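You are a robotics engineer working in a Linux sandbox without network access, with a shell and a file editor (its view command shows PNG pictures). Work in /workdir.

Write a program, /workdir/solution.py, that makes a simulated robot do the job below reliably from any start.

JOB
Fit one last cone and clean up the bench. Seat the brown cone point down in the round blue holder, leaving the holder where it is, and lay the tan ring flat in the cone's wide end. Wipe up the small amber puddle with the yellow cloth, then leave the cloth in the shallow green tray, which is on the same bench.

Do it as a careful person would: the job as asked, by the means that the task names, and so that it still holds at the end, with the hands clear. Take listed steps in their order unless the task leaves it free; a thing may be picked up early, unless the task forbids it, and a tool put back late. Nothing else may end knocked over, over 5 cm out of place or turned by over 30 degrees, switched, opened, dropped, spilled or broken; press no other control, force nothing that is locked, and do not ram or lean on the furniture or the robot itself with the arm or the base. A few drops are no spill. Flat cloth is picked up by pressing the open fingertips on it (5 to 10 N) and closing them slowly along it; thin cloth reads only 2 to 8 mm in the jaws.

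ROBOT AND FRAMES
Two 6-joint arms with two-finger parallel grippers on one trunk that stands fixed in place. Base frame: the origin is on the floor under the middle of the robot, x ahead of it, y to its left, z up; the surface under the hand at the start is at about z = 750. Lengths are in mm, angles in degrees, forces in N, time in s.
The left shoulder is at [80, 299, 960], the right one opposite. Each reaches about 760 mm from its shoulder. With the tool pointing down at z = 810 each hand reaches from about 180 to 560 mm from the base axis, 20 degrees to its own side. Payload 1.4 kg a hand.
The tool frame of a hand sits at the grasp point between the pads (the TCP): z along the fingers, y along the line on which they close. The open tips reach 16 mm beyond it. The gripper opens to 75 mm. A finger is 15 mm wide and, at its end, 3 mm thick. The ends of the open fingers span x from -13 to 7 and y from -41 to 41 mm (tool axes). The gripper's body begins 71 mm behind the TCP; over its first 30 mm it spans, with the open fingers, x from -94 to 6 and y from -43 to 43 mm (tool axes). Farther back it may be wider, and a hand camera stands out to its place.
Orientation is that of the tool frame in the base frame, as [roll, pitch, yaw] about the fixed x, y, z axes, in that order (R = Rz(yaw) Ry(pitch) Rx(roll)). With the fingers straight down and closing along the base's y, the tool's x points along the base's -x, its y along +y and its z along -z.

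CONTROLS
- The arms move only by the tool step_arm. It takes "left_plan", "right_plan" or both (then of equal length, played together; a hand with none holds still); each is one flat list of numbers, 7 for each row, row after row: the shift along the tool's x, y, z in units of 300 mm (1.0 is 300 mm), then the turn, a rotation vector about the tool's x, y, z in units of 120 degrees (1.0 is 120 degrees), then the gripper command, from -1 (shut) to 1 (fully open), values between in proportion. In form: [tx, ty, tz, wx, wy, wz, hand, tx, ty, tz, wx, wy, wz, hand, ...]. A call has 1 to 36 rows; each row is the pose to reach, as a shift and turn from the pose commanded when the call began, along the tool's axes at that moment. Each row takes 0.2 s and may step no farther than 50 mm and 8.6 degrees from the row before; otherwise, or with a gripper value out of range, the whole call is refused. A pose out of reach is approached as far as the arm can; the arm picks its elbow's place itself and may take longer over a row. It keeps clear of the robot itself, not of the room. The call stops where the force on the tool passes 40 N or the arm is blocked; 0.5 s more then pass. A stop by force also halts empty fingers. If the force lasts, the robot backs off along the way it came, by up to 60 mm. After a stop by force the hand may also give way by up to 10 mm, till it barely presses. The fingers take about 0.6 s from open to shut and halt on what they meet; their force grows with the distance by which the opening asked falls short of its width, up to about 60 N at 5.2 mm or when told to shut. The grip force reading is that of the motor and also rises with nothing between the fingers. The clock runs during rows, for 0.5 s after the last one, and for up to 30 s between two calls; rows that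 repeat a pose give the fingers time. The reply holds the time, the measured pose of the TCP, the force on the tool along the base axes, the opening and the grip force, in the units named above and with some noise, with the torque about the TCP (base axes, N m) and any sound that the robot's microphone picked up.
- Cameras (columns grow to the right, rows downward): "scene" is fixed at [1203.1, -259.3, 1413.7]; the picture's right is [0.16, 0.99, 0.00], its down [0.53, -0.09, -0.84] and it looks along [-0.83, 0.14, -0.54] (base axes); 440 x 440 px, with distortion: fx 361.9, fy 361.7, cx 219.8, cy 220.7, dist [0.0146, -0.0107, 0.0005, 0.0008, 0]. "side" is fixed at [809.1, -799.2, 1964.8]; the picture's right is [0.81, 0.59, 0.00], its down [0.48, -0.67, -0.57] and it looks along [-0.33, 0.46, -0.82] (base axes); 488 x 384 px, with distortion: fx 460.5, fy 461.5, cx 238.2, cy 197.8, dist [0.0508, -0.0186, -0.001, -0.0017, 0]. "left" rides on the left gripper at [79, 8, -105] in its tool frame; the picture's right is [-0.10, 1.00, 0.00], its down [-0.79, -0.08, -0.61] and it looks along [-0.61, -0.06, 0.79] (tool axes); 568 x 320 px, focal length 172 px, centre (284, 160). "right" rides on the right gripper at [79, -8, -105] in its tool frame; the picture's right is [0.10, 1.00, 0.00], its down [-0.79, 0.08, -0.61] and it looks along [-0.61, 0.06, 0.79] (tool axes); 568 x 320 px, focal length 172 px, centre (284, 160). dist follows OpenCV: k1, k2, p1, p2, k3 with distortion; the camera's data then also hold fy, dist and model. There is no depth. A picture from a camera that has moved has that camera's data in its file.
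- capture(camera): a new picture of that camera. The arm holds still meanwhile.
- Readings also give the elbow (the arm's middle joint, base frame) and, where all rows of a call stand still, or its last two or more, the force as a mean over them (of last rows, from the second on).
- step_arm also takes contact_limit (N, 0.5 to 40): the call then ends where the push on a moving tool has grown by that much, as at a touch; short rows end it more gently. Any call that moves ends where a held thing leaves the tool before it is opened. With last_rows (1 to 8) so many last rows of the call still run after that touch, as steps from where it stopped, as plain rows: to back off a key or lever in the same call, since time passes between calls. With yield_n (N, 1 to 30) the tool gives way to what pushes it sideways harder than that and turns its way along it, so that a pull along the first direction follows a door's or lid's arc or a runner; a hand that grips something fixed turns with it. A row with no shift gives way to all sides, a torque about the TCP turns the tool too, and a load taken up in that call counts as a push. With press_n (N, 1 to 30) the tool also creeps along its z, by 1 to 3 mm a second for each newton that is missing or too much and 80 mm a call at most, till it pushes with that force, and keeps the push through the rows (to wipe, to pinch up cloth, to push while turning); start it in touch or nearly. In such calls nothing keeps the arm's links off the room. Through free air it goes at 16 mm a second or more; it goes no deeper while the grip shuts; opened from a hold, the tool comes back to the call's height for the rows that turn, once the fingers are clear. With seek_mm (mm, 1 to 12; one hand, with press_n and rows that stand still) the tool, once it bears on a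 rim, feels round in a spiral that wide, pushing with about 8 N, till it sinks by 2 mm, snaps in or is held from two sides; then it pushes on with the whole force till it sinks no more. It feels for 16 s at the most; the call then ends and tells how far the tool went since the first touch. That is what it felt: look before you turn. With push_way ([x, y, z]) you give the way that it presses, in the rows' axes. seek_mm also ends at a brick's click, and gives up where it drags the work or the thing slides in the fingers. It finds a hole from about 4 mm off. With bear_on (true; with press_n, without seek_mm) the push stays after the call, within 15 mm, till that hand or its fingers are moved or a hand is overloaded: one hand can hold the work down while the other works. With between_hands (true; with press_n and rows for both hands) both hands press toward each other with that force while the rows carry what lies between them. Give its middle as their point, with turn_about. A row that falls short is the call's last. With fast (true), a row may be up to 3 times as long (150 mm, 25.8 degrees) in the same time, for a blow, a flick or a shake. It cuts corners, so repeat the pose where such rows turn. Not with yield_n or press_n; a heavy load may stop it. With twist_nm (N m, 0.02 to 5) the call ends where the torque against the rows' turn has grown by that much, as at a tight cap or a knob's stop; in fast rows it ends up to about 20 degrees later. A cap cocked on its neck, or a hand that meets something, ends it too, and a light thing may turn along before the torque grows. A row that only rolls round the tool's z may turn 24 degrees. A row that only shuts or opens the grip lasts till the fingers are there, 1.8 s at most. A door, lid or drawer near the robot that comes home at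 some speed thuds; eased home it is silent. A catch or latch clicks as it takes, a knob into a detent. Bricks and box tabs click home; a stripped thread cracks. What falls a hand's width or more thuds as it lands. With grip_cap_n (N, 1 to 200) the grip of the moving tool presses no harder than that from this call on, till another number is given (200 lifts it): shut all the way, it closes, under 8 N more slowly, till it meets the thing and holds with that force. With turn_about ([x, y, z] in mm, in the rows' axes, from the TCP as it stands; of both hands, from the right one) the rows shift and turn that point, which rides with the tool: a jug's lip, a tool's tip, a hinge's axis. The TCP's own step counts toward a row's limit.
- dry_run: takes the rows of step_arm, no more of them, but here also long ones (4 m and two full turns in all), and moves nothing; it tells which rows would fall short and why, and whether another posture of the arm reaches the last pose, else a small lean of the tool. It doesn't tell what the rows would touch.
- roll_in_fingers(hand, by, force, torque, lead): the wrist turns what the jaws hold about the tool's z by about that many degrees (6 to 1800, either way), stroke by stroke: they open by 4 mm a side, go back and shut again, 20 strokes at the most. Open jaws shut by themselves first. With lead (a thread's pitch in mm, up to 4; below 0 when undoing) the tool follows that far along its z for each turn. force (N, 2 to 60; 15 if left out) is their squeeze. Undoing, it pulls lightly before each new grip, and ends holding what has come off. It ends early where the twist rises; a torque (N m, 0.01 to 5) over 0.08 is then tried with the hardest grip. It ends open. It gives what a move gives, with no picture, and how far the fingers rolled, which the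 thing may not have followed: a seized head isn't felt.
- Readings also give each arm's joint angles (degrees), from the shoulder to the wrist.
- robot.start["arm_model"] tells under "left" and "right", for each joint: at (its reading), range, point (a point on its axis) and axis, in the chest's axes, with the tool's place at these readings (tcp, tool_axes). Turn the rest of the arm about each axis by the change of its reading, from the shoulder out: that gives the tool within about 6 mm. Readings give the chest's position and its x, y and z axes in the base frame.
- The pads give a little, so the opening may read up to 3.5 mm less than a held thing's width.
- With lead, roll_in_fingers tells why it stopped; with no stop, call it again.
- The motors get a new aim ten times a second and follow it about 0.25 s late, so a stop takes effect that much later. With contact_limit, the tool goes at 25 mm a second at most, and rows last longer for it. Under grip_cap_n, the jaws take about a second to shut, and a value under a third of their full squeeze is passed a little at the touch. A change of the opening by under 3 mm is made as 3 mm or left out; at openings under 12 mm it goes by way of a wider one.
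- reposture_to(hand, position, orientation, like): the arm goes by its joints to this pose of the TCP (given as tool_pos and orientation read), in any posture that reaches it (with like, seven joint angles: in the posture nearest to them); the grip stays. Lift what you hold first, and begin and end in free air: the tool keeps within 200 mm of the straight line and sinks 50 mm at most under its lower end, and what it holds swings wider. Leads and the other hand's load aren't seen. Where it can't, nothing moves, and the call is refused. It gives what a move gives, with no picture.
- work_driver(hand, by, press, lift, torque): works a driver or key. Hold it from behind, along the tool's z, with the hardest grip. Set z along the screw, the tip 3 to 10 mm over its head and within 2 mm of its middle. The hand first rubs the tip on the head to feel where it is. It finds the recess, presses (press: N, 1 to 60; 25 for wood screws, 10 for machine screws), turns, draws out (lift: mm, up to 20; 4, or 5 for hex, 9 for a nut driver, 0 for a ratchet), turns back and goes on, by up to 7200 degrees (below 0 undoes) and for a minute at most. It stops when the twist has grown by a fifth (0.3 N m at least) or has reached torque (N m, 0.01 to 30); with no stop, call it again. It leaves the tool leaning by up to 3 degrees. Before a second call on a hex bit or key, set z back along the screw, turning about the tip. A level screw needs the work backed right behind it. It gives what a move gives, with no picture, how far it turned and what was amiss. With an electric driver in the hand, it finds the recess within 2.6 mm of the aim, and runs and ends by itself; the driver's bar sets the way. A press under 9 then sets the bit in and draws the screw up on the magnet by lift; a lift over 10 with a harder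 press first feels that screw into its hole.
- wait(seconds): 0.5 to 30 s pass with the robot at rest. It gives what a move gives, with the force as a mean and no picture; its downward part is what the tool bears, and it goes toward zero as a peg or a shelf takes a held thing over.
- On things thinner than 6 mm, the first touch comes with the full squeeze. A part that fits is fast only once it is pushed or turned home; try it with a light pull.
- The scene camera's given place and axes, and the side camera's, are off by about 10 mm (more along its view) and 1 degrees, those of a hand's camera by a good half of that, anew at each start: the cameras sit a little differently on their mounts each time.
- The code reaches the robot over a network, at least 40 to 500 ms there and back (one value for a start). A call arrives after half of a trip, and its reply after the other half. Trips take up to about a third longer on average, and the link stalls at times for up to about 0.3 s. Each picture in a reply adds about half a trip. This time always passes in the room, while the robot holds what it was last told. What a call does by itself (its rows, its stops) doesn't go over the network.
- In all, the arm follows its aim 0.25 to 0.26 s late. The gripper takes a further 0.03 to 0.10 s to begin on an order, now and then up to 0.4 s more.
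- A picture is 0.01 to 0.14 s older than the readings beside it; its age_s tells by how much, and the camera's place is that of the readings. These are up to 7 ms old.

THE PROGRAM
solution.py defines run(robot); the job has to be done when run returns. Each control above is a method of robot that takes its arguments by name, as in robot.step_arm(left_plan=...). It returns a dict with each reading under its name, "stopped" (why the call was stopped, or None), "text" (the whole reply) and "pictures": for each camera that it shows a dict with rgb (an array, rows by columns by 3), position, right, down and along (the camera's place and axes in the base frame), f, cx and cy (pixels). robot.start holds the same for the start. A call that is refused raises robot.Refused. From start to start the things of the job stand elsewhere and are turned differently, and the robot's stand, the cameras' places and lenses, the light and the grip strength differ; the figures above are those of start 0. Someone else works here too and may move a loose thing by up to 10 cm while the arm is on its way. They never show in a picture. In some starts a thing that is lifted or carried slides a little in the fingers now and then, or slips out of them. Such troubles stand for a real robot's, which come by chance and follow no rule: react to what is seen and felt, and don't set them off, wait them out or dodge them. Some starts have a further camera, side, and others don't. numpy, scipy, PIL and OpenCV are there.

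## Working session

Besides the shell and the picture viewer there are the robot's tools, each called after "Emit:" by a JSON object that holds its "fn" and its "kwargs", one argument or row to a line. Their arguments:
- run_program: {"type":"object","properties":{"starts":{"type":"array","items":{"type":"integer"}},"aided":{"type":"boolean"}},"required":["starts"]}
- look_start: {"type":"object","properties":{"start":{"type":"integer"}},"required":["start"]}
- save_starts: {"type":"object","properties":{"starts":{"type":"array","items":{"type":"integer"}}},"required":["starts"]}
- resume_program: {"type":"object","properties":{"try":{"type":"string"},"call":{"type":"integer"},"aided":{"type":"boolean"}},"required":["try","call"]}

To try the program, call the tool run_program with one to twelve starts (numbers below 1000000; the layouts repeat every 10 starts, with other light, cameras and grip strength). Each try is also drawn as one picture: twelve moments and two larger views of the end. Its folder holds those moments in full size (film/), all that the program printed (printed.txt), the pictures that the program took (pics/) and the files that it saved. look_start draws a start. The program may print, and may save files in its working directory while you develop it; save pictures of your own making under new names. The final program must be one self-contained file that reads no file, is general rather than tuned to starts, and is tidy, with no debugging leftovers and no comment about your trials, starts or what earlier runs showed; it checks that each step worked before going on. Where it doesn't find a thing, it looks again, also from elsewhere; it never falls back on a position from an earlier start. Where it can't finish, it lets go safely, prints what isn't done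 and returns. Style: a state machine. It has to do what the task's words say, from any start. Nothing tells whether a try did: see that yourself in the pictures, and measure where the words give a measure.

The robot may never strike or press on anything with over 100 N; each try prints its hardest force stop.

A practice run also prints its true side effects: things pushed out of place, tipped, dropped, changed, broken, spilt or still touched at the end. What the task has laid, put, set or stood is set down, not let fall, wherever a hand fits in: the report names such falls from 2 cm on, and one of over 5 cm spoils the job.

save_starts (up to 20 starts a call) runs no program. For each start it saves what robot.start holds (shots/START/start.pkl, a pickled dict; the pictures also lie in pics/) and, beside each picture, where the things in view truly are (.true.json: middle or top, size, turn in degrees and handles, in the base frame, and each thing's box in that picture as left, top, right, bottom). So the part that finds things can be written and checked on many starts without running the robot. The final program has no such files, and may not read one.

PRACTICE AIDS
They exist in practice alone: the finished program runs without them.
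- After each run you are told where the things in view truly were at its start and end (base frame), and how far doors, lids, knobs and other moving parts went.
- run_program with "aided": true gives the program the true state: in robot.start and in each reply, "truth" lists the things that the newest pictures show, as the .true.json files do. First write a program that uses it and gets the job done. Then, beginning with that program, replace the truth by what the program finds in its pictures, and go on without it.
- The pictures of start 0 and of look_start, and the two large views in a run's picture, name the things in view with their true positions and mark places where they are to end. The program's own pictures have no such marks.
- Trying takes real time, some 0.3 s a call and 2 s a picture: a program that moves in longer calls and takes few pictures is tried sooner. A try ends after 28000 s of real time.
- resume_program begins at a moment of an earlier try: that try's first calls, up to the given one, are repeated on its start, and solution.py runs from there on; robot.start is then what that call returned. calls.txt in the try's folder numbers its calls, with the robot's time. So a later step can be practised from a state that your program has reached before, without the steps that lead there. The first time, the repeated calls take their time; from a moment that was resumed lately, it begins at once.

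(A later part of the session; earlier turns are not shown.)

Emit:
{"fn": "run_program", "kwargs": {
  "starts": [200,201,202,203,204,205,206,207,208,209],
  "aided": false
}}

```text
start 200: the program ran to its end; ended at 187 s after 106 calls; force stops 0; side effects: none; picture: runs/027_start200/film.png
truly, at the start (base frame, mm): brown cone middle [334.0, 251.0, 799.0], turned -32.0 degrees; blue cone holder top [450.0, 290.0, 755.0], turned -90.0 degrees; tan ring middle [324.0, 383.0, 758.0], turned 141.0 degrees; yellow wiping cloth middle [608.0, 50.0, 751.0], its own corners [[503.0, 148.0, 751.0], [507.0, -49.0, 751.0], [706.0, -45.0, 751.0], [701.0, 152.0, 752.0]], 100% lying open; green packing tray middle [404.0, -357.0, 775.0], turned 60.0 degrees; cone holder middle [450.0, 290.0, 776.0], turned -90.0 degrees; glue bottle middle [570.0, 450.0, 804.0], turned -80.0 degrees
truly, at the end (base frame, mm): brown cone middle [450.0, 290.0, 804.0], turned -30.0 degrees; blue cone holder top [450.0, 290.0, 755.0], turned -90.0 degrees; tan ring middle [450.0, 290.0, 845.0], turned 90.0 degrees; yellow wiping cloth middle [365.0, -343.0, 768.0], its own corners [[321.0, -295.0, 767.0], [308.0, -403.0, 755.0], [360.0, -377.0, 755.0], [442.0, -302.0, 756.0]], 31% lying open; green packing tray middle [404.0, -357.0, 775.0], turned 60.0 degrees; cone holder middle [450.0, 290.0, 776.0], turned -90.0 degrees; glue bottle middle [570.0, 450.0, 804.0], turned -80.0 degrees
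truly, parts that move: bench scale tare button slides from 0 (shut) to 2 (open) mm: -0 at the start, -0 to -0 on the way, -0 at the end
The job is done.

start 201: the program ran to its end; ended at 229 s after 114 calls; force stops 0; side effects: none; picture: runs/027_start201/film.png
truly, at the start (base frame, mm): brown cone middle [351.0, 191.0, 799.0], turned 154.0 degrees; blue cone holder top [500.0, 240.0, 755.0], turned -90.0 degrees; tan ring middle [448.0, 342.0, 758.0], turned -174.0 degrees; yellow wiping cloth middle [658.0, 0.0, 751.0], its own corners [[553.0, 98.0, 751.0], [557.0, -99.0, 751.0], [756.0, -95.0, 751.0], [751.0, 102.0, 752.0]], 100% lying open; green packing tray middle [413.0, -237.0, 775.0], turned 0.0 degrees; cone holder middle [500.0, 240.0, 776.0], turned -90.0 degrees; glue bottle middle [620.0, 400.0, 804.0], turned -80.0 degrees
truly, at the end (base frame, mm): brown cone middle [500.0, 240.0, 804.0], turned 150.0 degrees; blue cone holder top [500.0, 240.0, 755.0], turned -90.0 degrees; tan ring middle [500.0, 239.0, 845.0], turned 150.0 degrees; yellow wiping cloth middle [422.0, -247.0, 766.0], its own corners [[417.0, -165.0, 758.0], [347.0, -293.0, 757.0], [453.0, -271.0, 757.0], [454.0, -161.0, 756.0]], 35% lying open; green packing tray middle [413.0, -237.0, 775.0], turned 0.0 degrees; cone holder middle [500.0, 240.0, 776.0], turned -90.0 degrees; glue bottle middle [620.0, 400.0, 804.0], turned -80.0 degrees
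truly, parts that move: bench scale tare button slides from 0 (shut) to 2 (open) mm: -0 at the start, -0 to -0 on the way, -0 at the end
The job is done.

start 202: the program ran to its end; ended at 202 s after 102 calls; force stops 0; side effects: none; picture: runs/027_start202/film.png
truly, at the start (base frame, mm): brown cone middle [354.0, 215.0, 799.0], turned 0.0 degrees; blue cone holder top [450.0, 290.0, 755.0], turned -90.0 degrees; tan ring middle [354.0, 403.0, 758.0], turned 1.0 degrees; yellow wiping cloth middle [608.0, 50.0, 751.0], its own corners [[503.0, 148.0, 751.0], [507.0, -49.0, 751.0], [706.0, -45.0, 751.0], [701.0, 152.0, 752.0]], 100% lying open; green packing tray middle [406.0, -289.0, 775.0], turned 99.0 degrees; cone holder middle [450.0, 290.0, 776.0], turned -90.0 degrees; glue bottle middle [570.0, 450.0, 804.0], turned -80.0 degrees
truly, at the end (base frame, mm): brown cone middle [450.0, 290.0, 804.0], turned 30.0 degrees; blue cone holder top [450.0, 290.0, 755.0], turned -90.0 degrees; tan ring middle [450.0, 290.0, 845.0], turned -30.0 degrees; yellow wiping cloth middle [376.0, -288.0, 766.0], its own corners [[423.0, -273.0, 755.0], [299.0, -289.0, 755.0], [434.0, -362.0, 755.0], [426.0, -273.0, 756.0]], 30% lying open; green packing tray middle [406.0, -289.0, 775.0], turned 99.0 degrees; cone holder middle [450.0, 290.0, 776.0], turned -90.0 degrees; glue bottle middle [570.0, 450.0, 804.0], turned -80.0 degrees
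truly, parts that move: bench scale tare button slides from 0 (shut) to 2 (open) mm: -0 at the start, -0 to -0 on the way, -0 at the end
The job is done.

start 203: the program ran to its end; ended at 200 s after 100 calls; force stops 0; side effects: none; picture: runs/027_start203/film.png
truly, at the start (base frame, mm): brown cone middle [260.0, 190.0, 799.0], turned -90.0 degrees; blue cone holder top [400.0, 290.0, 755.0], turned -90.0 degrees; tan ring middle [300.0, 379.0, 758.0], turned 39.0 degrees; yellow wiping cloth middle [558.0, 50.0, 751.0], its own corners [[453.0, 148.0, 751.0], [457.0, -49.0, 751.0], [656.0, -45.0, 751.0], [651.0, 152.0, 752.0]], 100% lying open; green packing tray middle [372.0, -301.0, 775.0], turned 29.0 degrees; cone holder middle [400.0, 290.0, 776.0], turned -90.0 degrees; glue bottle middle [520.0, 450.0, 804.0], turned -80.0 degrees; glue bottle cap middle [660.0, 455.0, 845.0], turned -100.0 degrees; bench scale tare button middle [614.0, -205.0, 769.0], slid to -0.0 (shut 0.0, open 2.0)
truly, at the end (base frame, mm): brown cone middle [400.0, 290.0, 804.0], turned -90.0 degrees; blue cone holder top [400.0, 290.0, 755.0], turned -90.0 degrees; tan ring middle [400.0, 290.0, 845.0], turned -30.0 degrees; yellow wiping cloth middle [362.0, -285.0, 767.0], its own corners [[335.0, -235.0, 755.0], [298.0, -342.0, 755.0], [368.0, -364.0, 755.0], [430.0, -314.0, 755.0]], 31% lying open; green packing tray middle [372.0, -301.0, 775.0], turned 29.0 degrees; cone holder middle [400.0, 290.0, 776.0], turned -90.0 degrees; glue bottle middle [520.0, 450.0, 804.0], turned -80.0 degrees; bench scale tare button middle [614.0, -205.0, 769.0], slid to -0.0 (shut 0.0, open 2.0); glue bottle cap middle [660.0, 455.0, 845.0], turned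 -100.0 degrees
truly, parts that move: bench scale tare button slides from 0 (shut) to 2 (open) mm: -0 at the start, -0 to -0 on the way, -0 at the end
The job is done.

start 204: the program ran to its end; ended at 216 s after 105 calls; force stops 0; side effects: none; picture: runs/027_start204/film.png
truly, at the start (base frame, mm): brown cone middle [329.0, 122.0, 799.0], turned 6.0 degrees; blue cone holder top [450.0, 190.0, 755.0], turned -90.0 degrees; tan ring middle [335.0, 227.0, 758.0], turned -113.0 degrees; yellow wiping cloth middle [608.0, -50.0, 751.0], its own corners [[503.0, 48.0, 751.0], [507.0, -149.0, 751.0], [706.0, -145.0, 751.0], [701.0, 52.0, 752.0]], 100% lying open; green packing tray middle [385.0, -405.0, 775.0], turned 84.0 degrees; cone holder middle [450.0, 190.0, 776.0], turned -90.0 degrees; glue bottle middle [570.0, 350.0, 804.0], turned -80.0 degrees
truly, at the end (base frame, mm): brown cone middle [451.0, 190.0, 804.0], turned 31.0 degrees; blue cone holder top [451.0, 190.0, 755.0], turned -90.0 degrees; tan ring middle [451.0, 191.0, 845.0], turned 151.0 degrees; yellow wiping cloth middle [348.0, -389.0, 766.0], its own corners [[397.0, -386.0, 759.0], [326.0, -300.0, 755.0], [293.0, -429.0, 755.0], [424.0, -421.0, 757.0]], 30% lying open; green packing tray middle [385.0, -405.0, 775.0], turned 84.0 degrees; cone holder middle [451.0, 190.0, 776.0], turned -90.0 degrees; glue bottle middle [570.0, 350.0, 804.0], turned -80.0 degrees
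truly, parts that move: bench scale tare button slides from 0 (shut) to 2 (open) mm: -0 at the start, -0 to -0 on the way, -0 at the end
The job is done.

start 205: the program ran to its end; ended at 194 s after 110 calls; force stops 0; side effects: none; picture: runs/027_start205/film.png
truly, at the start (base frame, mm): brown cone middle [379.0, 177.0, 799.0], turned -106.0 degrees; blue cone holder top [500.0, 190.0, 755.0], turned -90.0 degrees; tan ring middle [430.0, 336.0, 758.0], turned -58.0 degrees; yellow wiping cloth middle [658.0, -50.0, 751.0], its own corners [[553.0, 48.0, 751.0], [557.0, -149.0, 751.0], [756.0, -145.0, 751.0], [751.0, 52.0, 752.0]], 100% lying open; green packing tray middle [468.0, -343.0, 775.0], turned 11.0 degrees; cone holder middle [500.0, 190.0, 776.0], turned -90.0 degrees; glue bottle middle [620.0, 350.0, 804.0], turned -80.0 degrees
truly, at the end (base frame, mm): brown cone middle [500.0, 190.0, 804.0], turned -90.0 degrees; blue cone holder top [500.0, 190.0, 755.0], turned -90.0 degrees; tan ring middle [500.0, 190.0, 845.0], turned -90.0 degrees; yellow wiping cloth middle [466.0, -316.0, 767.0], its own corners [[508.0, -315.0, 755.0], [404.0, -338.0, 771.0], [498.0, -354.0, 772.0], [553.0, -309.0, 758.0]], 25% lying open; green packing tray middle [468.0, -343.0, 775.0], turned 11.0 degrees; cone holder middle [500.0, 190.0, 776.0], turned -90.0 degrees; glue bottle middle [620.0, 350.0, 804.0], turned -80.0 degrees
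truly, parts that move: bench scale tare button slides from 0 (shut) to 2 (open) mm: -0 at the start, -0 to -0 on the way, -0 at the end
The job is done.

start 206: the program ran to its end; ended at 189 s after 102 calls; force stops 0; side effects: none; picture: runs/027_start206/film.png
truly, at the start (base frame, mm): brown cone middle [334.0, 109.0, 799.0], turned -73.0 degrees; blue cone holder top [450.0, 190.0, 755.0], turned -90.0 degrees; tan ring middle [392.0, 303.0, 758.0], turned 39.0 degrees; yellow wiping cloth middle [608.0, -50.0, 751.0], its own corners [[503.0, 48.0, 751.0], [507.0, -149.0, 751.0], [706.0, -145.0, 751.0], [701.0, 52.0, 752.0]], 100% lying open; green packing tray middle [383.0, -397.0, 775.0], turned 6.0 degrees; cone holder middle [450.0, 190.0, 776.0], turned -90.0 degrees; glue bottle middle [570.0, 350.0, 804.0], turned -80.0 degrees
truly, at the end (base frame, mm): brown cone middle [450.0, 190.0, 804.0], turned -90.0 degrees; blue cone holder top [450.0, 190.0, 755.0], turned -90.0 degrees; tan ring middle [450.0, 190.0, 845.0], turned -30.0 degrees; yellow wiping cloth middle [383.0, -359.0, 765.0], its own corners [[428.0, -433.0, 755.0], [423.0, -324.0, 755.0], [296.0, -368.0, 755.0], [460.0, -406.0, 756.0]], 34% lying open; green packing tray middle [383.0, -397.0, 775.0], turned 6.0 degrees; cone holder middle [450.0, 190.0, 776.0], turned -90.0 degrees; glue bottle middle [570.0, 350.0, 804.0], turned -80.0 degrees
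truly, parts that move: bench scale tare button slides from 0 (shut) to 2 (open) mm: -0 at the start, -0 to -0 on the way, -0 at the end
The job is done.

start 207: the program ran to its end; ended at 181 s after 108 calls; force stops 0; side effects: none; picture: runs/027_start207/film.png
truly, at the start (base frame, mm): brown cone middle [331.0, 116.0, 799.0], turned -161.0 degrees; blue cone holder top [450.0, 190.0, 755.0], turned -90.0 degrees; tan ring middle [355.0, 244.0, 758.0], turned 157.0 degrees; yellow wiping cloth middle [608.0, -50.0, 751.0], its own corners [[503.0, 48.0, 751.0], [507.0, -149.0, 751.0], [706.0, -145.0, 751.0], [701.0, 52.0, 752.0]], 100% lying open; green packing tray middle [389.0, -353.0, 775.0], turned 36.0 degrees; cone holder middle [450.0, 190.0, 776.0], turned -90.0 degrees; glue bottle middle [570.0, 350.0, 804.0], turned -80.0 degrees
truly, at the end (base frame, mm): brown cone middle [450.0, 190.0, 804.0], turned -150.0 degrees; blue cone holder top [450.0, 190.0, 755.0], turned -90.0 degrees; tan ring middle [450.0, 190.0, 845.0], turned 150.0 degrees; yellow wiping cloth middle [372.0, -323.0, 765.0], its own corners [[439.0, -374.0, 764.0], [394.0, -331.0, 755.0], [296.0, -337.0, 755.0], [439.0, -374.0, 765.0]], 29% lying open; green packing tray middle [389.0, -353.0, 775.0], turned 36.0 degrees; cone holder middle [450.0, 190.0, 776.0], turned -90.0 degrees; glue bottle middle [570.0, 350.0, 804.0], turned -80.0 degrees
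truly, parts that move: bench scale tare button slides from 0 (shut) to 2 (open) mm: -0 at the start, -0 to -0 on the way, -0 at the end
The job is done.

start 208: the program ran to its end; ended at 203 s after 114 calls; force stops 0; side effects: none; picture: runs/027_start208/film.png
truly, at the start (base frame, mm): brown cone middle [360.0, 190.0, 799.0], turned -90.0 degrees; blue cone holder top [500.0, 290.0, 755.0], turned -90.0 degrees; tan ring middle [413.0, 417.0, 758.0], turned 49.0 degrees; yellow wiping cloth middle [658.0, 50.0, 751.0], its own corners [[553.0, 148.0, 751.0], [557.0, -49.0, 751.0], [756.0, -45.0, 751.0], [751.0, 152.0, 752.0]], 100% lying open; green packing tray middle [433.0, -268.0, 775.0], turned 120.0 degrees; cone holder middle [500.0, 290.0, 776.0], turned -90.0 degrees; glue bottle middle [620.0, 450.0, 804.0], turned -80.0 degrees
truly, at the end (base frame, mm): brown cone middle [500.0, 290.0, 804.0], turned -90.0 degrees; blue cone holder top [500.0, 290.0, 755.0], turned -90.0 degrees; tan ring middle [501.0, 290.0, 845.0], turned 30.0 degrees; yellow wiping cloth middle [405.0, -281.0, 765.0], its own corners [[457.0, -229.0, 760.0], [399.0, -300.0, 756.0], [456.0, -252.0, 757.0], [472.0, -266.0, 757.0]], 30% lying open; green packing tray middle [433.0, -268.0, 775.0], turned 120.0 degrees; cone holder middle [500.0, 290.0, 776.0], turned -90.0 degrees; glue bottle middle [620.0, 450.0, 804.0], turned -80.0 degrees
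truly, parts that move: bench scale tare button slides from 0 (shut) to 2 (open) mm: -0 at the start, -0 to -0 on the way, -0 at the end
The job is done.

start 209: the program ran to its end; ended at 178 s after 110 calls; force stops 0; side effects: none; picture: runs/027_start209/film.png
truly, at the start (base frame, mm): brown cone middle [340.0, 226.0, 799.0], turned -119.0 degrees; blue cone holder top [450.0, 290.0, 755.0], turned -90.0 degrees; tan ring middle [328.0, 368.0, 758.0], turned 137.0 degrees; yellow wiping cloth middle [608.0, 50.0, 751.0], its own corners [[503.0, 148.0, 751.0], [507.0, -49.0, 751.0], [706.0, -45.0, 751.0], [701.0, 152.0, 752.0]], 100% lying open; green packing tray middle [445.0, -311.0, 775.0], turned -151.0 degrees; cone holder middle [450.0, 290.0, 776.0], turned -90.0 degrees; glue bottle middle [570.0, 450.0, 804.0], turned -80.0 degrees
truly, at the end (base frame, mm): brown cone middle [450.0, 290.0, 804.0], turned -90.0 degrees; blue cone holder top [450.0, 290.0, 755.0], turned -90.0 degrees; tan ring middle [450.0, 290.0, 845.0], turned 90.0 degrees; yellow wiping cloth middle [440.0, -300.0, 766.0], its own corners [[435.0, -301.0, 755.0], [405.0, -368.0, 758.0], [492.0, -345.0, 757.0], [531.0, -295.0, 758.0]], 31% lying open; green packing tray middle [445.0, -311.0, 775.0], turned -151.0 degrees; cone holder middle [450.0, 290.0, 776.0], turned -90.0 degrees; glue bottle middle [570.0, 450.0, 804.0], turned -80.0 degrees
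truly, parts that move: bench scale tare button slides from 0 (shut) to 2 (open) mm: -0 at the start, -0 to -0 on the way, -0 at the end
The job is done.
```

```bash
cd /workdir && cat tools/ends.py; python3 tools/ends.py 027; cat runs/027_start*/printed.txt; ls runs/027_start200 runs/027_start200/film
```

```text
import sys,glob
from PIL import Image, ImageDraw
ds=sorted(glob.glob(f'/workdir/runs/{sys.argv[1]}_start*'))
c=Image.new('RGB',(4*400,300*((len(ds)+3)//4)))
for k,d in enumerate(ds):
    f=sorted(x for x in glob.glob(d+'/film/*.png'))[-1]
    i=Image.open(f).convert('RGB'); w,h=i.size
    i=i.crop((0,int(h*.25),w,h)).resize((400,300),Image.LANCZOS); ImageDraw.Draw(i).text((4,4),d.split('start')[1],fill=(255,255,0))
    c.paste(i,(400*(k%4),300*(k//4)))
c.save('/workdir/view/a.png')
The job is done.
The job is done.
The job is done.
The job is done.
The job is done.
The job is done.
The job is done.
The job is done.
The job is done.
The job is done.
runs/027_start200:
calls.txt
film
film.png
pics
printed.txt
solution.py

runs/027_start200/film:
00_0s.png
01_20s.png
02_31s.png
03_48s.png
04_65s.png
05_78s.png
06_95s.png
07_111s.png
08_131s.png
09_154s.png
10_166s.png
11_187s.png
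```

View /workdir/view/a.png

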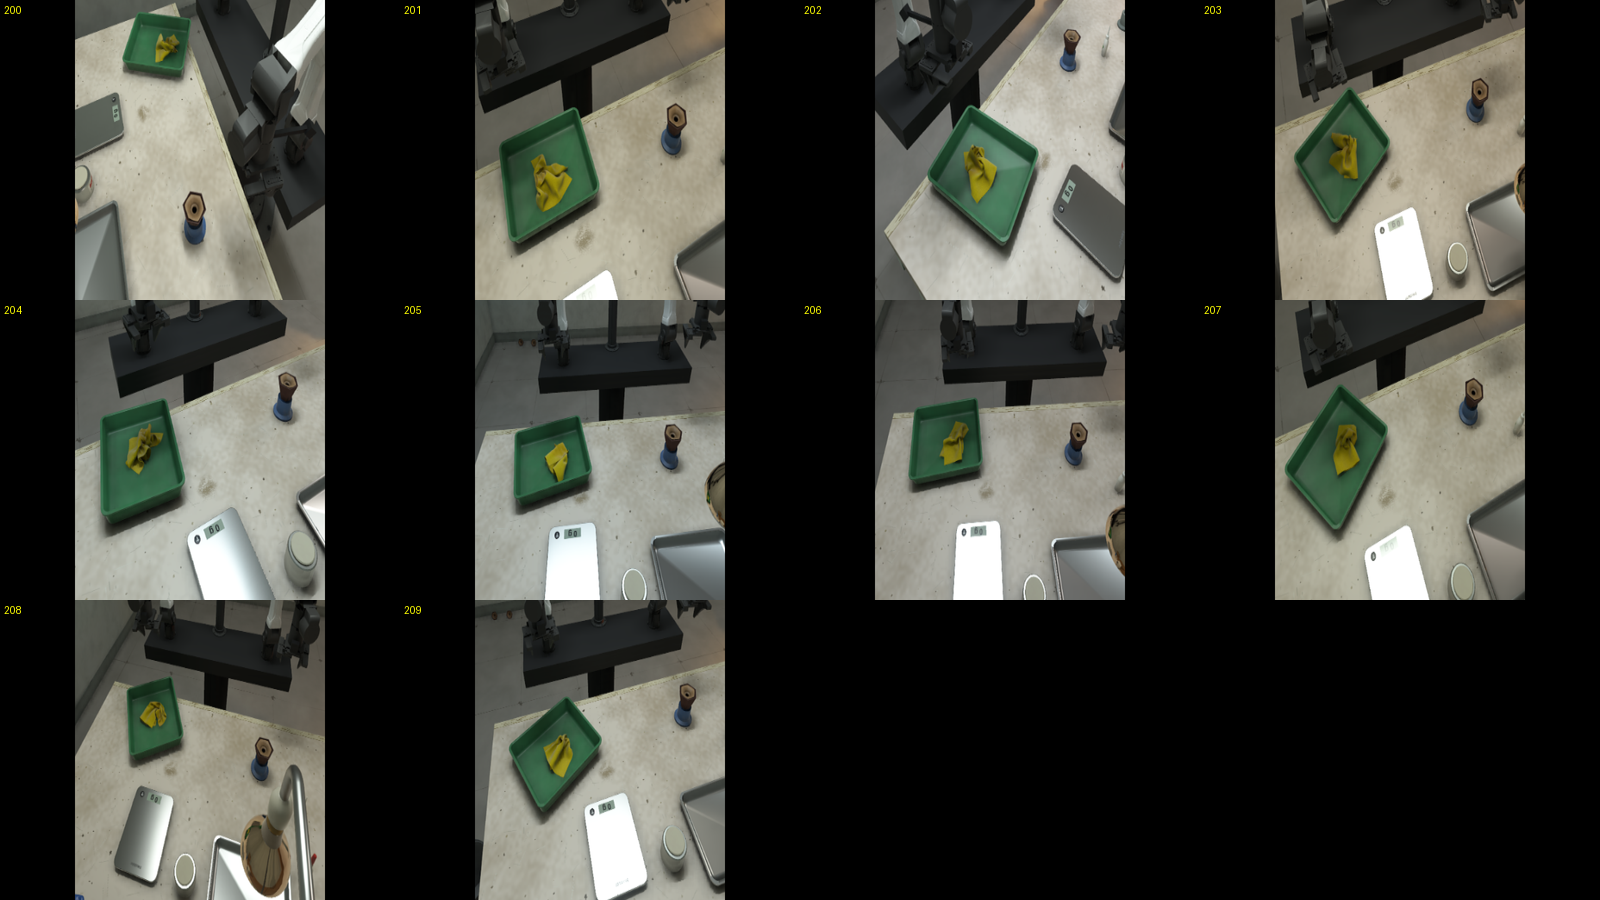

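View /workdir/runs/027_start205/film.png

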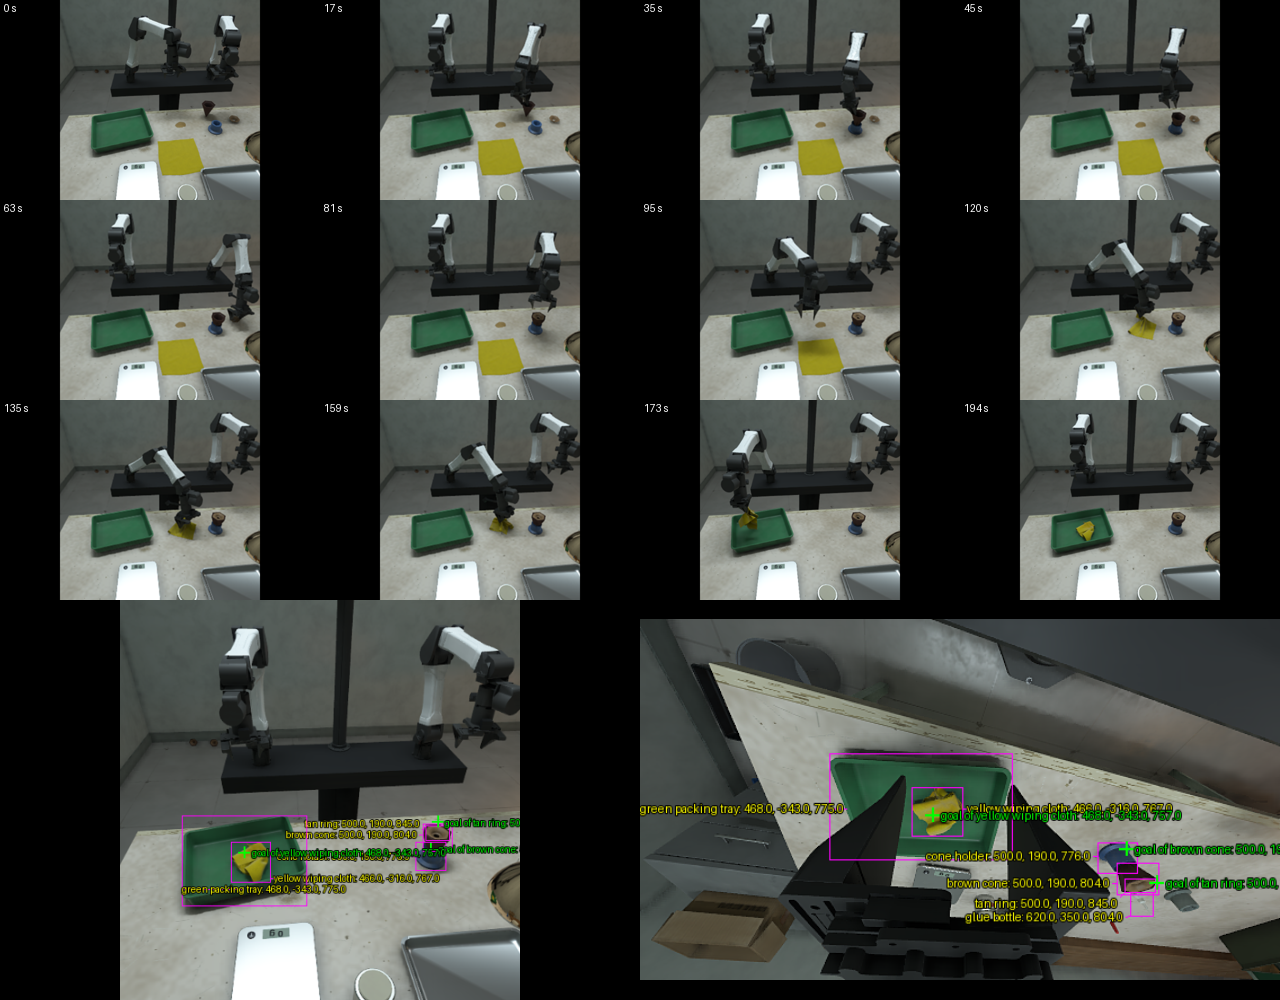

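Emit:
{"fn": "run_program", "kwargs": {
  "starts": [48213,917460,305871,662092,150934,773585,229146,584327,836708,491359,70711,314158],
  "aided": false
}}

```text
start 48213: the program ran to its end; ended at 195 s after 104 calls; force stops 0; side effects: none; picture: runs/028_start48213/film.png
truly, at the start (base frame, mm): brown cone middle [260.0, 190.0, 799.0], turned -90.0 degrees; blue cone holder top [400.0, 290.0, 755.0], turned -90.0 degrees; tan ring middle [300.0, 379.0, 758.0], turned 39.0 degrees; yellow wiping cloth middle [558.0, 50.0, 751.0], its own corners [[453.0, 148.0, 751.0], [457.0, -49.0, 751.0], [656.0, -45.0, 751.0], [651.0, 152.0, 752.0]], 100% lying open; green packing tray middle [372.0, -301.0, 775.0], turned 29.0 degrees; cone holder middle [400.0, 290.0, 776.0], turned -90.0 degrees; glue bottle middle [520.0, 450.0, 804.0], turned -80.0 degrees; bench scale tare button middle [614.0, -205.0, 769.0], slid to -0.0 (shut 0.0, open 2.0)
truly, at the end (base frame, mm): brown cone middle [401.0, 290.0, 804.0], turned -30.0 degrees; blue cone holder top [401.0, 290.0, 755.0], turned -90.0 degrees; tan ring middle [401.0, 290.0, 845.0], turned -30.0 degrees; yellow wiping cloth middle [364.0, -304.0, 770.0], its own corners [[353.0, -322.0, 755.0], [306.0, -345.0, 759.0], [407.0, -329.0, 756.0], [443.0, -344.0, 773.0]], 23% lying open; green packing tray middle [372.0, -301.0, 775.0], turned 29.0 degrees; cone holder middle [401.0, 290.0, 776.0], turned -90.0 degrees; glue bottle middle [520.0, 450.0, 804.0], turned -80.0 degrees; bench scale tare button middle [614.0, -205.0, 769.0], slid to -0.0 (shut 0.0, open 2.0); glue bottle cap middle [660.0, 455.0, 845.0], turned -100.0 degrees
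truly, parts that move: bench scale tare button slides from 0 (shut) to 2 (open) mm: -0 at the start, -0 to -0 on the way, -0 at the end
The job is done.

start 917460: the program ran to its end; ended at 188 s after 104 calls; force stops 0; side effects: none; picture: runs/028_start917460/film.png
truly, at the start (base frame, mm): brown cone middle [334.0, 251.0, 799.0], turned -32.0 degrees; blue cone holder top [450.0, 290.0, 755.0], turned -90.0 degrees; tan ring middle [324.0, 383.0, 758.0], turned 141.0 degrees; yellow wiping cloth middle [608.0, 50.0, 751.0], its own corners [[503.0, 148.0, 751.0], [507.0, -49.0, 751.0], [706.0, -45.0, 751.0], [701.0, 152.0, 752.0]], 100% lying open; green packing tray middle [404.0, -357.0, 775.0], turned 60.0 degrees; cone holder middle [450.0, 290.0, 776.0], turned -90.0 degrees; glue bottle middle [570.0, 450.0, 804.0], turned -80.0 degrees
truly, at the end (base frame, mm): brown cone middle [450.0, 291.0, 804.0], turned -31.0 degrees; blue cone holder top [450.0, 291.0, 755.0], turned -91.0 degrees; tan ring middle [451.0, 291.0, 845.0], turned 89.0 degrees; yellow wiping cloth middle [384.0, -352.0, 766.0], its own corners [[434.0, -356.0, 756.0], [360.0, -412.0, 756.0], [431.0, -384.0, 756.0], [469.0, -361.0, 756.0]], 27% lying open; green packing tray middle [404.0, -357.0, 775.0], turned 60.0 degrees; cone holder middle [450.0, 291.0, 776.0], turned -91.0 degrees; glue bottle middle [570.0, 450.0, 804.0], turned -80.0 degrees
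truly, parts that move: bench scale tare button slides from 0 (shut) to 2 (open) mm: -0 at the start, -0 to -0 on the way, -0 at the end
The job is done.

start 305871: the program ran to its end; ended at 226 s after 118 calls; force stops 0; side effects: none; picture: runs/028_start305871/film.png
truly, at the start (base frame, mm): brown cone middle [351.0, 191.0, 799.0], turned 154.0 degrees; blue cone holder top [500.0, 240.0, 755.0], turned -90.0 degrees; tan ring middle [448.0, 342.0, 758.0], turned -174.0 degrees; yellow wiping cloth middle [658.0, 0.0, 751.0], its own corners [[553.0, 98.0, 751.0], [557.0, -99.0, 751.0], [756.0, -95.0, 751.0], [751.0, 102.0, 752.0]], 100% lying open; green packing tray middle [413.0, -237.0, 775.0], turned 0.0 degrees; cone holder middle [500.0, 240.0, 776.0], turned -90.0 degrees; glue bottle middle [620.0, 400.0, 804.0], turned -80.0 degrees
truly, at the end (base frame, mm): brown cone middle [500.0, 240.0, 804.0], turned 150.0 degrees; blue cone holder top [500.0, 240.0, 755.0], turned -90.0 degrees; tan ring middle [500.0, 240.0, 845.0], turned -150.0 degrees; yellow wiping cloth middle [418.0, -274.0, 764.0], its own corners [[348.0, -197.0, 767.0], [366.0, -336.0, 755.0], [426.0, -267.0, 755.0], [480.0, -218.0, 755.0]], 34% lying open; green packing tray middle [413.0, -237.0, 775.0], turned 0.0 degrees; cone holder middle [500.0, 240.0, 776.0], turned -90.0 degrees; glue bottle middle [620.0, 400.0, 804.0], turned -80.0 degrees
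truly, parts that move: bench scale tare button slides from 0 (shut) to 2 (open) mm: -0 at the start, -0 to -0 on the way, -0 at the end
The job is done.

start 662092: the program ran to its end; ended at 181 s after 103 calls; force stops 0; side effects: none; picture: runs/028_start662092/film.png
truly, at the start (base frame, mm): brown cone middle [354.0, 215.0, 799.0], turned 0.0 degrees; blue cone holder top [450.0, 290.0, 755.0], turned -90.0 degrees; tan ring middle [354.0, 403.0, 758.0], turned 1.0 degrees; yellow wiping cloth middle [608.0, 50.0, 751.0], its own corners [[503.0, 148.0, 751.0], [507.0, -49.0, 751.0], [706.0, -45.0, 751.0], [701.0, 152.0, 752.0]], 100% lying open; green packing tray middle [406.0, -289.0, 775.0], turned 99.0 degrees; cone holder middle [450.0, 290.0, 776.0], turned -90.0 degrees; glue bottle middle [570.0, 450.0, 804.0], turned -80.0 degrees
truly, at the end (base frame, mm): brown cone middle [450.0, 290.0, 804.0], turned 30.0 degrees; blue cone holder top [450.0, 290.0, 755.0], turned -90.0 degrees; tan ring middle [450.0, 290.0, 845.0], turned -30.0 degrees; yellow wiping cloth middle [378.0, -289.0, 762.0], its own corners [[337.0, -266.0, 755.0], [401.0, -348.0, 755.0], [433.0, -327.0, 757.0], [460.0, -228.0, 757.0]], 40% lying open; green packing tray middle [406.0, -289.0, 775.0], turned 99.0 degrees; cone holder middle [450.0, 290.0, 776.0], turned -90.0 degrees; glue bottle middle [570.0, 450.0, 804.0], turned -80.0 degrees
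truly, parts that move: bench scale tare button slides from 0 (shut) to 2 (open) mm: -0 at the start, -0 to -0 on the way, -0 at the end
The job is done.

start 150934: the program ran to its end; ended at 202 s after 108 calls; force stops 0; side effects: none; picture: runs/028_start150934/film.png
truly, at the start (base frame, mm): brown cone middle [329.0, 122.0, 799.0], turned 6.0 degrees; blue cone holder top [450.0, 190.0, 755.0], turned -90.0 degrees; tan ring middle [335.0, 227.0, 758.0], turned -113.0 degrees; yellow wiping cloth middle [608.0, -50.0, 751.0], its own corners [[503.0, 48.0, 751.0], [507.0, -149.0, 751.0], [706.0, -145.0, 751.0], [701.0, 52.0, 752.0]], 100% lying open; green packing tray middle [385.0, -405.0, 775.0], turned 84.0 degrees; cone holder middle [450.0, 190.0, 776.0], turned -90.0 degrees; glue bottle middle [570.0, 350.0, 804.0], turned -80.0 degrees
truly, at the end (base frame, mm): brown cone middle [451.0, 191.0, 804.0], turned 30.0 degrees; blue cone holder top [451.0, 191.0, 755.0], turned -90.0 degrees; tan ring middle [451.0, 191.0, 845.0], turned 150.0 degrees; yellow wiping cloth middle [359.0, -404.0, 765.0], its own corners [[450.0, -422.0, 755.0], [348.0, -339.0, 756.0], [307.0, -432.0, 759.0], [416.0, -446.0, 755.0]], 30% lying open; green packing tray middle [385.0, -405.0, 775.0], turned 84.0 degrees; cone holder middle [451.0, 191.0, 776.0], turned -90.0 degrees; glue bottle middle [570.0, 350.0, 804.0], turned -80.0 degrees
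truly, parts that move: bench scale tare button slides from 0 (shut) to 2 (open) mm: -0 at the start, -0 to -0 on the way, -0 at the end
The job is done.

start 773585: the program ran to its end; ended at 170 s after 102 calls; force stops 0; side effects: none; picture: runs/028_start773585/film.png
truly, at the start (base frame, mm): brown cone middle [379.0, 177.0, 799.0], turned -106.0 degrees; blue cone holder top [500.0, 190.0, 755.0], turned -90.0 degrees; tan ring middle [430.0, 336.0, 758.0], turned -58.0 degrees; yellow wiping cloth middle [658.0, -50.0, 751.0], its own corners [[553.0, 48.0, 751.0], [557.0, -149.0, 751.0], [756.0, -145.0, 751.0], [751.0, 52.0, 752.0]], 100% lying open; green packing tray middle [468.0, -343.0, 775.0], turned 11.0 degrees; cone holder middle [500.0, 190.0, 776.0], turned -90.0 degrees; glue bottle middle [620.0, 350.0, 804.0], turned -80.0 degrees
truly, at the end (base frame, mm): brown cone middle [501.0, 190.0, 804.0], turned -90.0 degrees; blue cone holder top [501.0, 190.0, 755.0], turned -90.0 degrees; tan ring middle [500.0, 190.0, 845.0], turned -90.0 degrees; yellow wiping cloth middle [453.0, -322.0, 768.0], its own corners [[454.0, -402.0, 764.0], [428.0, -345.0, 755.0], [426.0, -392.0, 758.0], [547.0, -330.0, 755.0]], 30% lying open; green packing tray middle [468.0, -343.0, 775.0], turned 11.0 degrees; cone holder middle [501.0, 190.0, 776.0], turned -90.0 degrees; glue bottle middle [620.0, 350.0, 804.0], turned -80.0 degrees
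truly, parts that move: bench scale tare button slides from 0 (shut) to 2 (open) mm: -0 at the start, -0 to -0 on the way, -0 at the end
The job is done.

start 229146: the program ran to its end; ended at 191 s after 107 calls; force stops 0; side effects: none; picture: runs/028_start229146/film.png
truly, at the start (base frame, mm): brown cone middle [334.0, 109.0, 799.0], turned -73.0 degrees; blue cone holder top [450.0, 190.0, 755.0], turned -90.0 degrees; tan ring middle [392.0, 303.0, 758.0], turned 39.0 degrees; yellow wiping cloth middle [608.0, -50.0, 751.0], its own corners [[503.0, 48.0, 751.0], [507.0, -149.0, 751.0], [706.0, -145.0, 751.0], [701.0, 52.0, 752.0]], 100% lying open; green packing tray middle [383.0, -397.0, 775.0], turned 6.0 degrees; cone holder middle [450.0, 190.0, 776.0], turned -90.0 degrees; glue bottle middle [570.0, 350.0, 804.0], turned -80.0 degrees
truly, at the end (base frame, mm): brown cone middle [450.0, 190.0, 804.0], turned -90.0 degrees; blue cone holder top [450.0, 190.0, 755.0], turned -90.0 degrees; tan ring middle [450.0, 190.0, 845.0], turned -30.0 degrees; yellow wiping cloth middle [386.0, -365.0, 767.0], its own corners [[429.0, -397.0, 755.0], [407.0, -317.0, 755.0], [302.0, -377.0, 755.0], [457.0, -419.0, 755.0]], 28% lying open; green packing tray middle [383.0, -397.0, 775.0], turned 6.0 degrees; cone holder middle [450.0, 190.0, 776.0], turned -90.0 degrees; glue bottle middle [570.0, 350.0, 804.0], turned -80.0 degrees
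truly, parts that move: bench scale tare button slides from 0 (shut) to 2 (open) mm: -0 at the start, -0 to -0 on the way, -0 at the end
The job is done.

start 584327: the program ran to its end; ended at 183 s after 108 calls; force stops 0; side effects: none; picture: runs/028_start584327/film.png
truly, at the start (base frame, mm): brown cone middle [331.0, 116.0, 799.0], turned -161.0 degrees; blue cone holder top [450.0, 190.0, 755.0], turned -90.0 degrees; tan ring middle [355.0, 244.0, 758.0], turned 157.0 degrees; yellow wiping cloth middle [608.0, -50.0, 751.0], its own corners [[503.0, 48.0, 751.0], [507.0, -149.0, 751.0], [706.0, -145.0, 751.0], [701.0, 52.0, 752.0]], 100% lying open; green packing tray middle [389.0, -353.0, 775.0], turned 36.0 degrees; cone holder middle [450.0, 190.0, 776.0], turned -90.0 degrees; glue bottle middle [570.0, 350.0, 804.0], turned -80.0 degrees
truly, at the end (base frame, mm): brown cone middle [450.0, 190.0, 804.0], turned -150.0 degrees; blue cone holder top [450.0, 190.0, 755.0], turned -90.0 degrees; tan ring middle [450.0, 190.0, 845.0], turned 150.0 degrees; yellow wiping cloth middle [369.0, -323.0, 763.0], its own corners [[443.0, -363.0, 756.0], [411.0, -286.0, 755.0], [268.0, -312.0, 755.0], [432.0, -399.0, 757.0]], 43% lying open; green packing tray middle [389.0, -353.0, 775.0], turned 36.0 degrees; cone holder middle [450.0, 190.0, 776.0], turned -90.0 degrees; glue bottle middle [570.0, 350.0, 804.0], turned -80.0 degrees
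truly, parts that move: bench scale tare button slides from 0 (shut) to 2 (open) mm: -0 at the start, -0 to -0 on the way, -0 at the end
The job is done.

start 836708: the program ran to its end; ended at 208 s after 102 calls; force stops 0; side effects: none; picture: runs/028_start836708/film.png
truly, at the start (base frame, mm): brown cone middle [360.0, 190.0, 799.0], turned -90.0 degrees; blue cone holder top [500.0, 290.0, 755.0], turned -90.0 degrees; tan ring middle [413.0, 417.0, 758.0], turned 49.0 degrees; yellow wiping cloth middle [658.0, 50.0, 751.0], its own corners [[553.0, 148.0, 751.0], [557.0, -49.0, 751.0], [756.0, -45.0, 751.0], [751.0, 152.0, 752.0]], 100% lying open; green packing tray middle [433.0, -268.0, 775.0], turned 120.0 degrees; cone holder middle [500.0, 290.0, 776.0], turned -90.0 degrees; glue bottle middle [620.0, 450.0, 804.0], turned -80.0 degrees
truly, at the end (base frame, mm): brown cone middle [500.0, 290.0, 804.0], turned -90.0 degrees; blue cone holder top [500.0, 290.0, 755.0], turned -90.0 degrees; tan ring middle [500.0, 290.0, 845.0], turned 30.0 degrees; yellow wiping cloth middle [410.0, -267.0, 764.0], its own corners [[467.0, -262.0, 755.0], [418.0, -247.0, 755.0], [458.0, -274.0, 762.0], [485.0, -216.0, 755.0]], 30% lying open; green packing tray middle [433.0, -268.0, 775.0], turned 120.0 degrees; cone holder middle [500.0, 290.0, 776.0], turned -90.0 degrees; glue bottle middle [620.0, 450.0, 804.0], turned -80.0 degrees
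truly, parts that move: bench scale tare button slides from 0 (shut) to 2 (open) mm: -0 at the start, -0 to -0 on the way, -0 at the end
The job is done.

start 491359: the program ran to its end; ended at 186 s after 102 calls; force stops 0; side effects: none; picture: runs/028_start491359/film.png
truly, at the start (base frame, mm): brown cone middle [340.0, 226.0, 799.0], turned -119.0 degrees; blue cone holder top [450.0, 290.0, 755.0], turned -90.0 degrees; tan ring middle [328.0, 368.0, 758.0], turned 137.0 degrees; yellow wiping cloth middle [608.0, 50.0, 751.0], its own corners [[503.0, 148.0, 751.0], [507.0, -49.0, 751.0], [706.0, -45.0, 751.0], [701.0, 152.0, 752.0]], 100% lying open; green packing tray middle [445.0, -311.0, 775.0], turned -151.0 degrees; cone holder middle [450.0, 290.0, 776.0], turned -90.0 degrees; glue bottle middle [570.0, 450.0, 804.0], turned -80.0 degrees
truly, at the end (base frame, mm): brown cone middle [450.0, 290.0, 804.0], turned -90.0 degrees; blue cone holder top [450.0, 290.0, 755.0], turned -90.0 degrees; tan ring middle [450.0, 290.0, 845.0], turned 90.0 degrees; yellow wiping cloth middle [444.0, -295.0, 768.0], its own corners [[445.0, -304.0, 755.0], [380.0, -360.0, 756.0], [470.0, -270.0, 757.0], [526.0, -312.0, 756.0]], 30% lying open; green packing tray middle [445.0, -311.0, 775.0], turned -151.0 degrees; cone holder middle [450.0, 290.0, 776.0], turned -90.0 degrees; glue bottle middle [570.0, 450.0, 804.0], turned -80.0 degrees
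truly, parts that move: bench scale tare button slides from 0 (shut) to 2 (open) mm: -0 at the start, -0 to -0 on the way, -0 at the end
The job is done.

start 70711: the program ran to its end; ended at 275 s after 136 calls; force stops 0; side effects: none; picture: runs/028_start70711/film.png
truly, at the start (base frame, mm): brown cone middle [351.0, 191.0, 799.0], turned 154.0 degrees; blue cone holder top [500.0, 240.0, 755.0], turned -90.0 degrees; tan ring middle [448.0, 342.0, 758.0], turned -174.0 degrees; yellow wiping cloth middle [658.0, 0.0, 751.0], its own corners [[553.0, 98.0, 751.0], [557.0, -99.0, 751.0], [756.0, -95.0, 751.0], [751.0, 102.0, 752.0]], 100% lying open; green packing tray middle [413.0, -237.0, 775.0], turned 0.0 degrees; cone holder middle [500.0, 240.0, 776.0], turned -90.0 degrees; glue bottle middle [620.0, 400.0, 804.0], turned -80.0 degrees
truly, at the end (base frame, mm): brown cone middle [500.0, 240.0, 804.0], turned 150.0 degrees; blue cone holder top [500.0, 240.0, 755.0], turned -90.0 degrees; tan ring middle [500.0, 239.0, 846.0], turned -150.0 degrees; yellow wiping cloth middle [415.0, -278.0, 769.0], its own corners [[438.0, -268.0, 755.0], [367.0, -251.0, 755.0], [441.0, -261.0, 755.0], [427.0, -239.0, 758.0]], 22% lying open; green packing tray middle [413.0, -237.0, 775.0], turned 0.0 degrees; cone holder middle [500.0, 240.0, 776.0], turned -90.0 degrees; glue bottle middle [620.0, 400.0, 804.0], turned -80.0 degrees
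truly, parts that move: bench scale tare button slides from 0 (shut) to 2 (open) mm: -0 at the start, -0 to -0 on the way, -0 at the end
take_cloth: the right arm was stopped: stopped in row 7 (right hand): the held thing left the tool; the commanded pose is now the measured one
take_cloth: the right arm was stopped: stopped in row 7 (right hand): the held thing left the tool; the commanded pose is now the measured one
The job is done.

start 314158: the program ran to its end; ended at 237 s after 139 calls; force stops 0; side effects: none; picture: runs/028_start314158/film.png
truly, at the start (base frame, mm): brown cone middle [360.0, 190.0, 799.0], turned -90.0 degrees; blue cone holder top [500.0, 290.0, 755.0], turned -90.0 degrees; tan ring middle [413.0, 417.0, 758.0], turned 49.0 degrees; yellow wiping cloth middle [658.0, 50.0, 751.0], its own corners [[553.0, 148.0, 751.0], [557.0, -49.0, 751.0], [756.0, -45.0, 751.0], [751.0, 152.0, 752.0]], 100% lying open; green packing tray middle [433.0, -268.0, 775.0], turned 120.0 degrees; cone holder middle [500.0, 290.0, 776.0], turned -90.0 degrees; glue bottle middle [620.0, 450.0, 804.0], turned -80.0 degrees
truly, at the end (base frame, mm): brown cone middle [500.0, 290.0, 804.0], turned -90.0 degrees; blue cone holder top [500.0, 290.0, 755.0], turned -90.0 degrees; tan ring middle [500.0, 290.0, 845.0], turned 30.0 degrees; yellow wiping cloth middle [409.0, -262.0, 765.0], its own corners [[435.0, -222.0, 755.0], [362.0, -285.0, 756.0], [500.0, -278.0, 759.0], [434.0, -235.0, 755.0]], 27% lying open; green packing tray middle [433.0, -268.0, 775.0], turned 120.0 degrees; cone holder middle [500.0, 290.0, 776.0], turned -90.0 degrees; glue bottle middle [620.0, 450.0, 804.0], turned -80.0 degrees
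truly, parts that move: bench scale tare button slides from 0 (shut) to 2 (open) mm: -0 at the start, -0 to -0 on the way, -0 at the end
The job is done.
```

```bash
cd /workdir && python3 tools/ends.py 028; cat runs/028_start70711/printed.txt; sed -n '55,140p' runs/028_start70711/calls.txt | cut -c1-220
```

```text
take_cloth: the right arm was stopped: stopped in row 7 (right hand): the held thing left the tool; the commanded pose is now the measured one
take_cloth: the right arm was stopped: stopped in row 7 (right hand): the held thing left the tool; the commanded pose is now the measured one
The job is done.
55 98.8 s step_arm
56 99.1 s capture
57 99.9 s capture
58 100.5 s capture
59 106.2 s step_arm
60 110.3 s step_arm
61 110.6 s capture
62 113.4 s step_arm
63 113.7 s capture
64 115.9 s step_arm
65 120.0 s step_arm
66 129.5 s step_arm
67 130.5 s step_arm
68 134.8 s step_arm
69 139.5 s step_arm
70 141.6 s step_arm
71 143.5 s step_arm
72 145.3 s step_arm
73 146.8 s step_arm
74 150.3 s step_arm
75 153.2 s step_arm
76 153.6 s capture
77 154.3 s capture
78 155.1 s capture
79 156.2 s dry_run
80 159.1 s step_arm
81 159.5 s capture
82 162.4 s step_arm
83 162.7 s capture
84 165.1 s step_arm
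85 168.4 s step_arm
86 172.7 s step_arm
87 175.6 s step_arm
88 178.7 s step_arm
89 179.0 s capture
90 179.7 s capture
91 180.3 s capture
92 181.2 s dry_run
93 183.4 s step_arm
94 183.8 s capture
95 186.5 s step_arm
96 186.9 s capture
97 189.1 s step_arm
98 192.3 s step_arm
99 196.5 s step_arm
100 199.4 s step_arm
101 201.6 s step_arm
102 202.0 s capture
103 202.6 s capture
104 203.2 s capture
105 203.9 s dry_run
106 206.4 s step_arm
107 206.7 s capture
108 209.5 s step_arm
109 209.8 s capture
110 211.9 s step_arm
111 215.0 s step_arm
112 223.5 s step_arm
113 224.5 s step_arm
114 228.0 s step_arm
115 231.2 s step_arm
116 239.3 s step_arm
117 242.0 s step_arm
118 245.5 s step_arm
119 245.9 s capture
120 246.6 s capture
121 247.2 s capture
122 249.9 s step_arm
123 250.3 s capture
124 252.8 s step_arm
125 253.2 s capture
126 253.8 s dry_run
127 258.3 s step_arm
128 260.2 s step_arm
129 262.3 s step_arm
130 263.6 s step_arm
131 265.4 s step_arm
132 265.8 s capture
133 269.2 s step_arm
134 269.5 s capture
135 273.0 s step_arm
136 274.8 s step_arm
```

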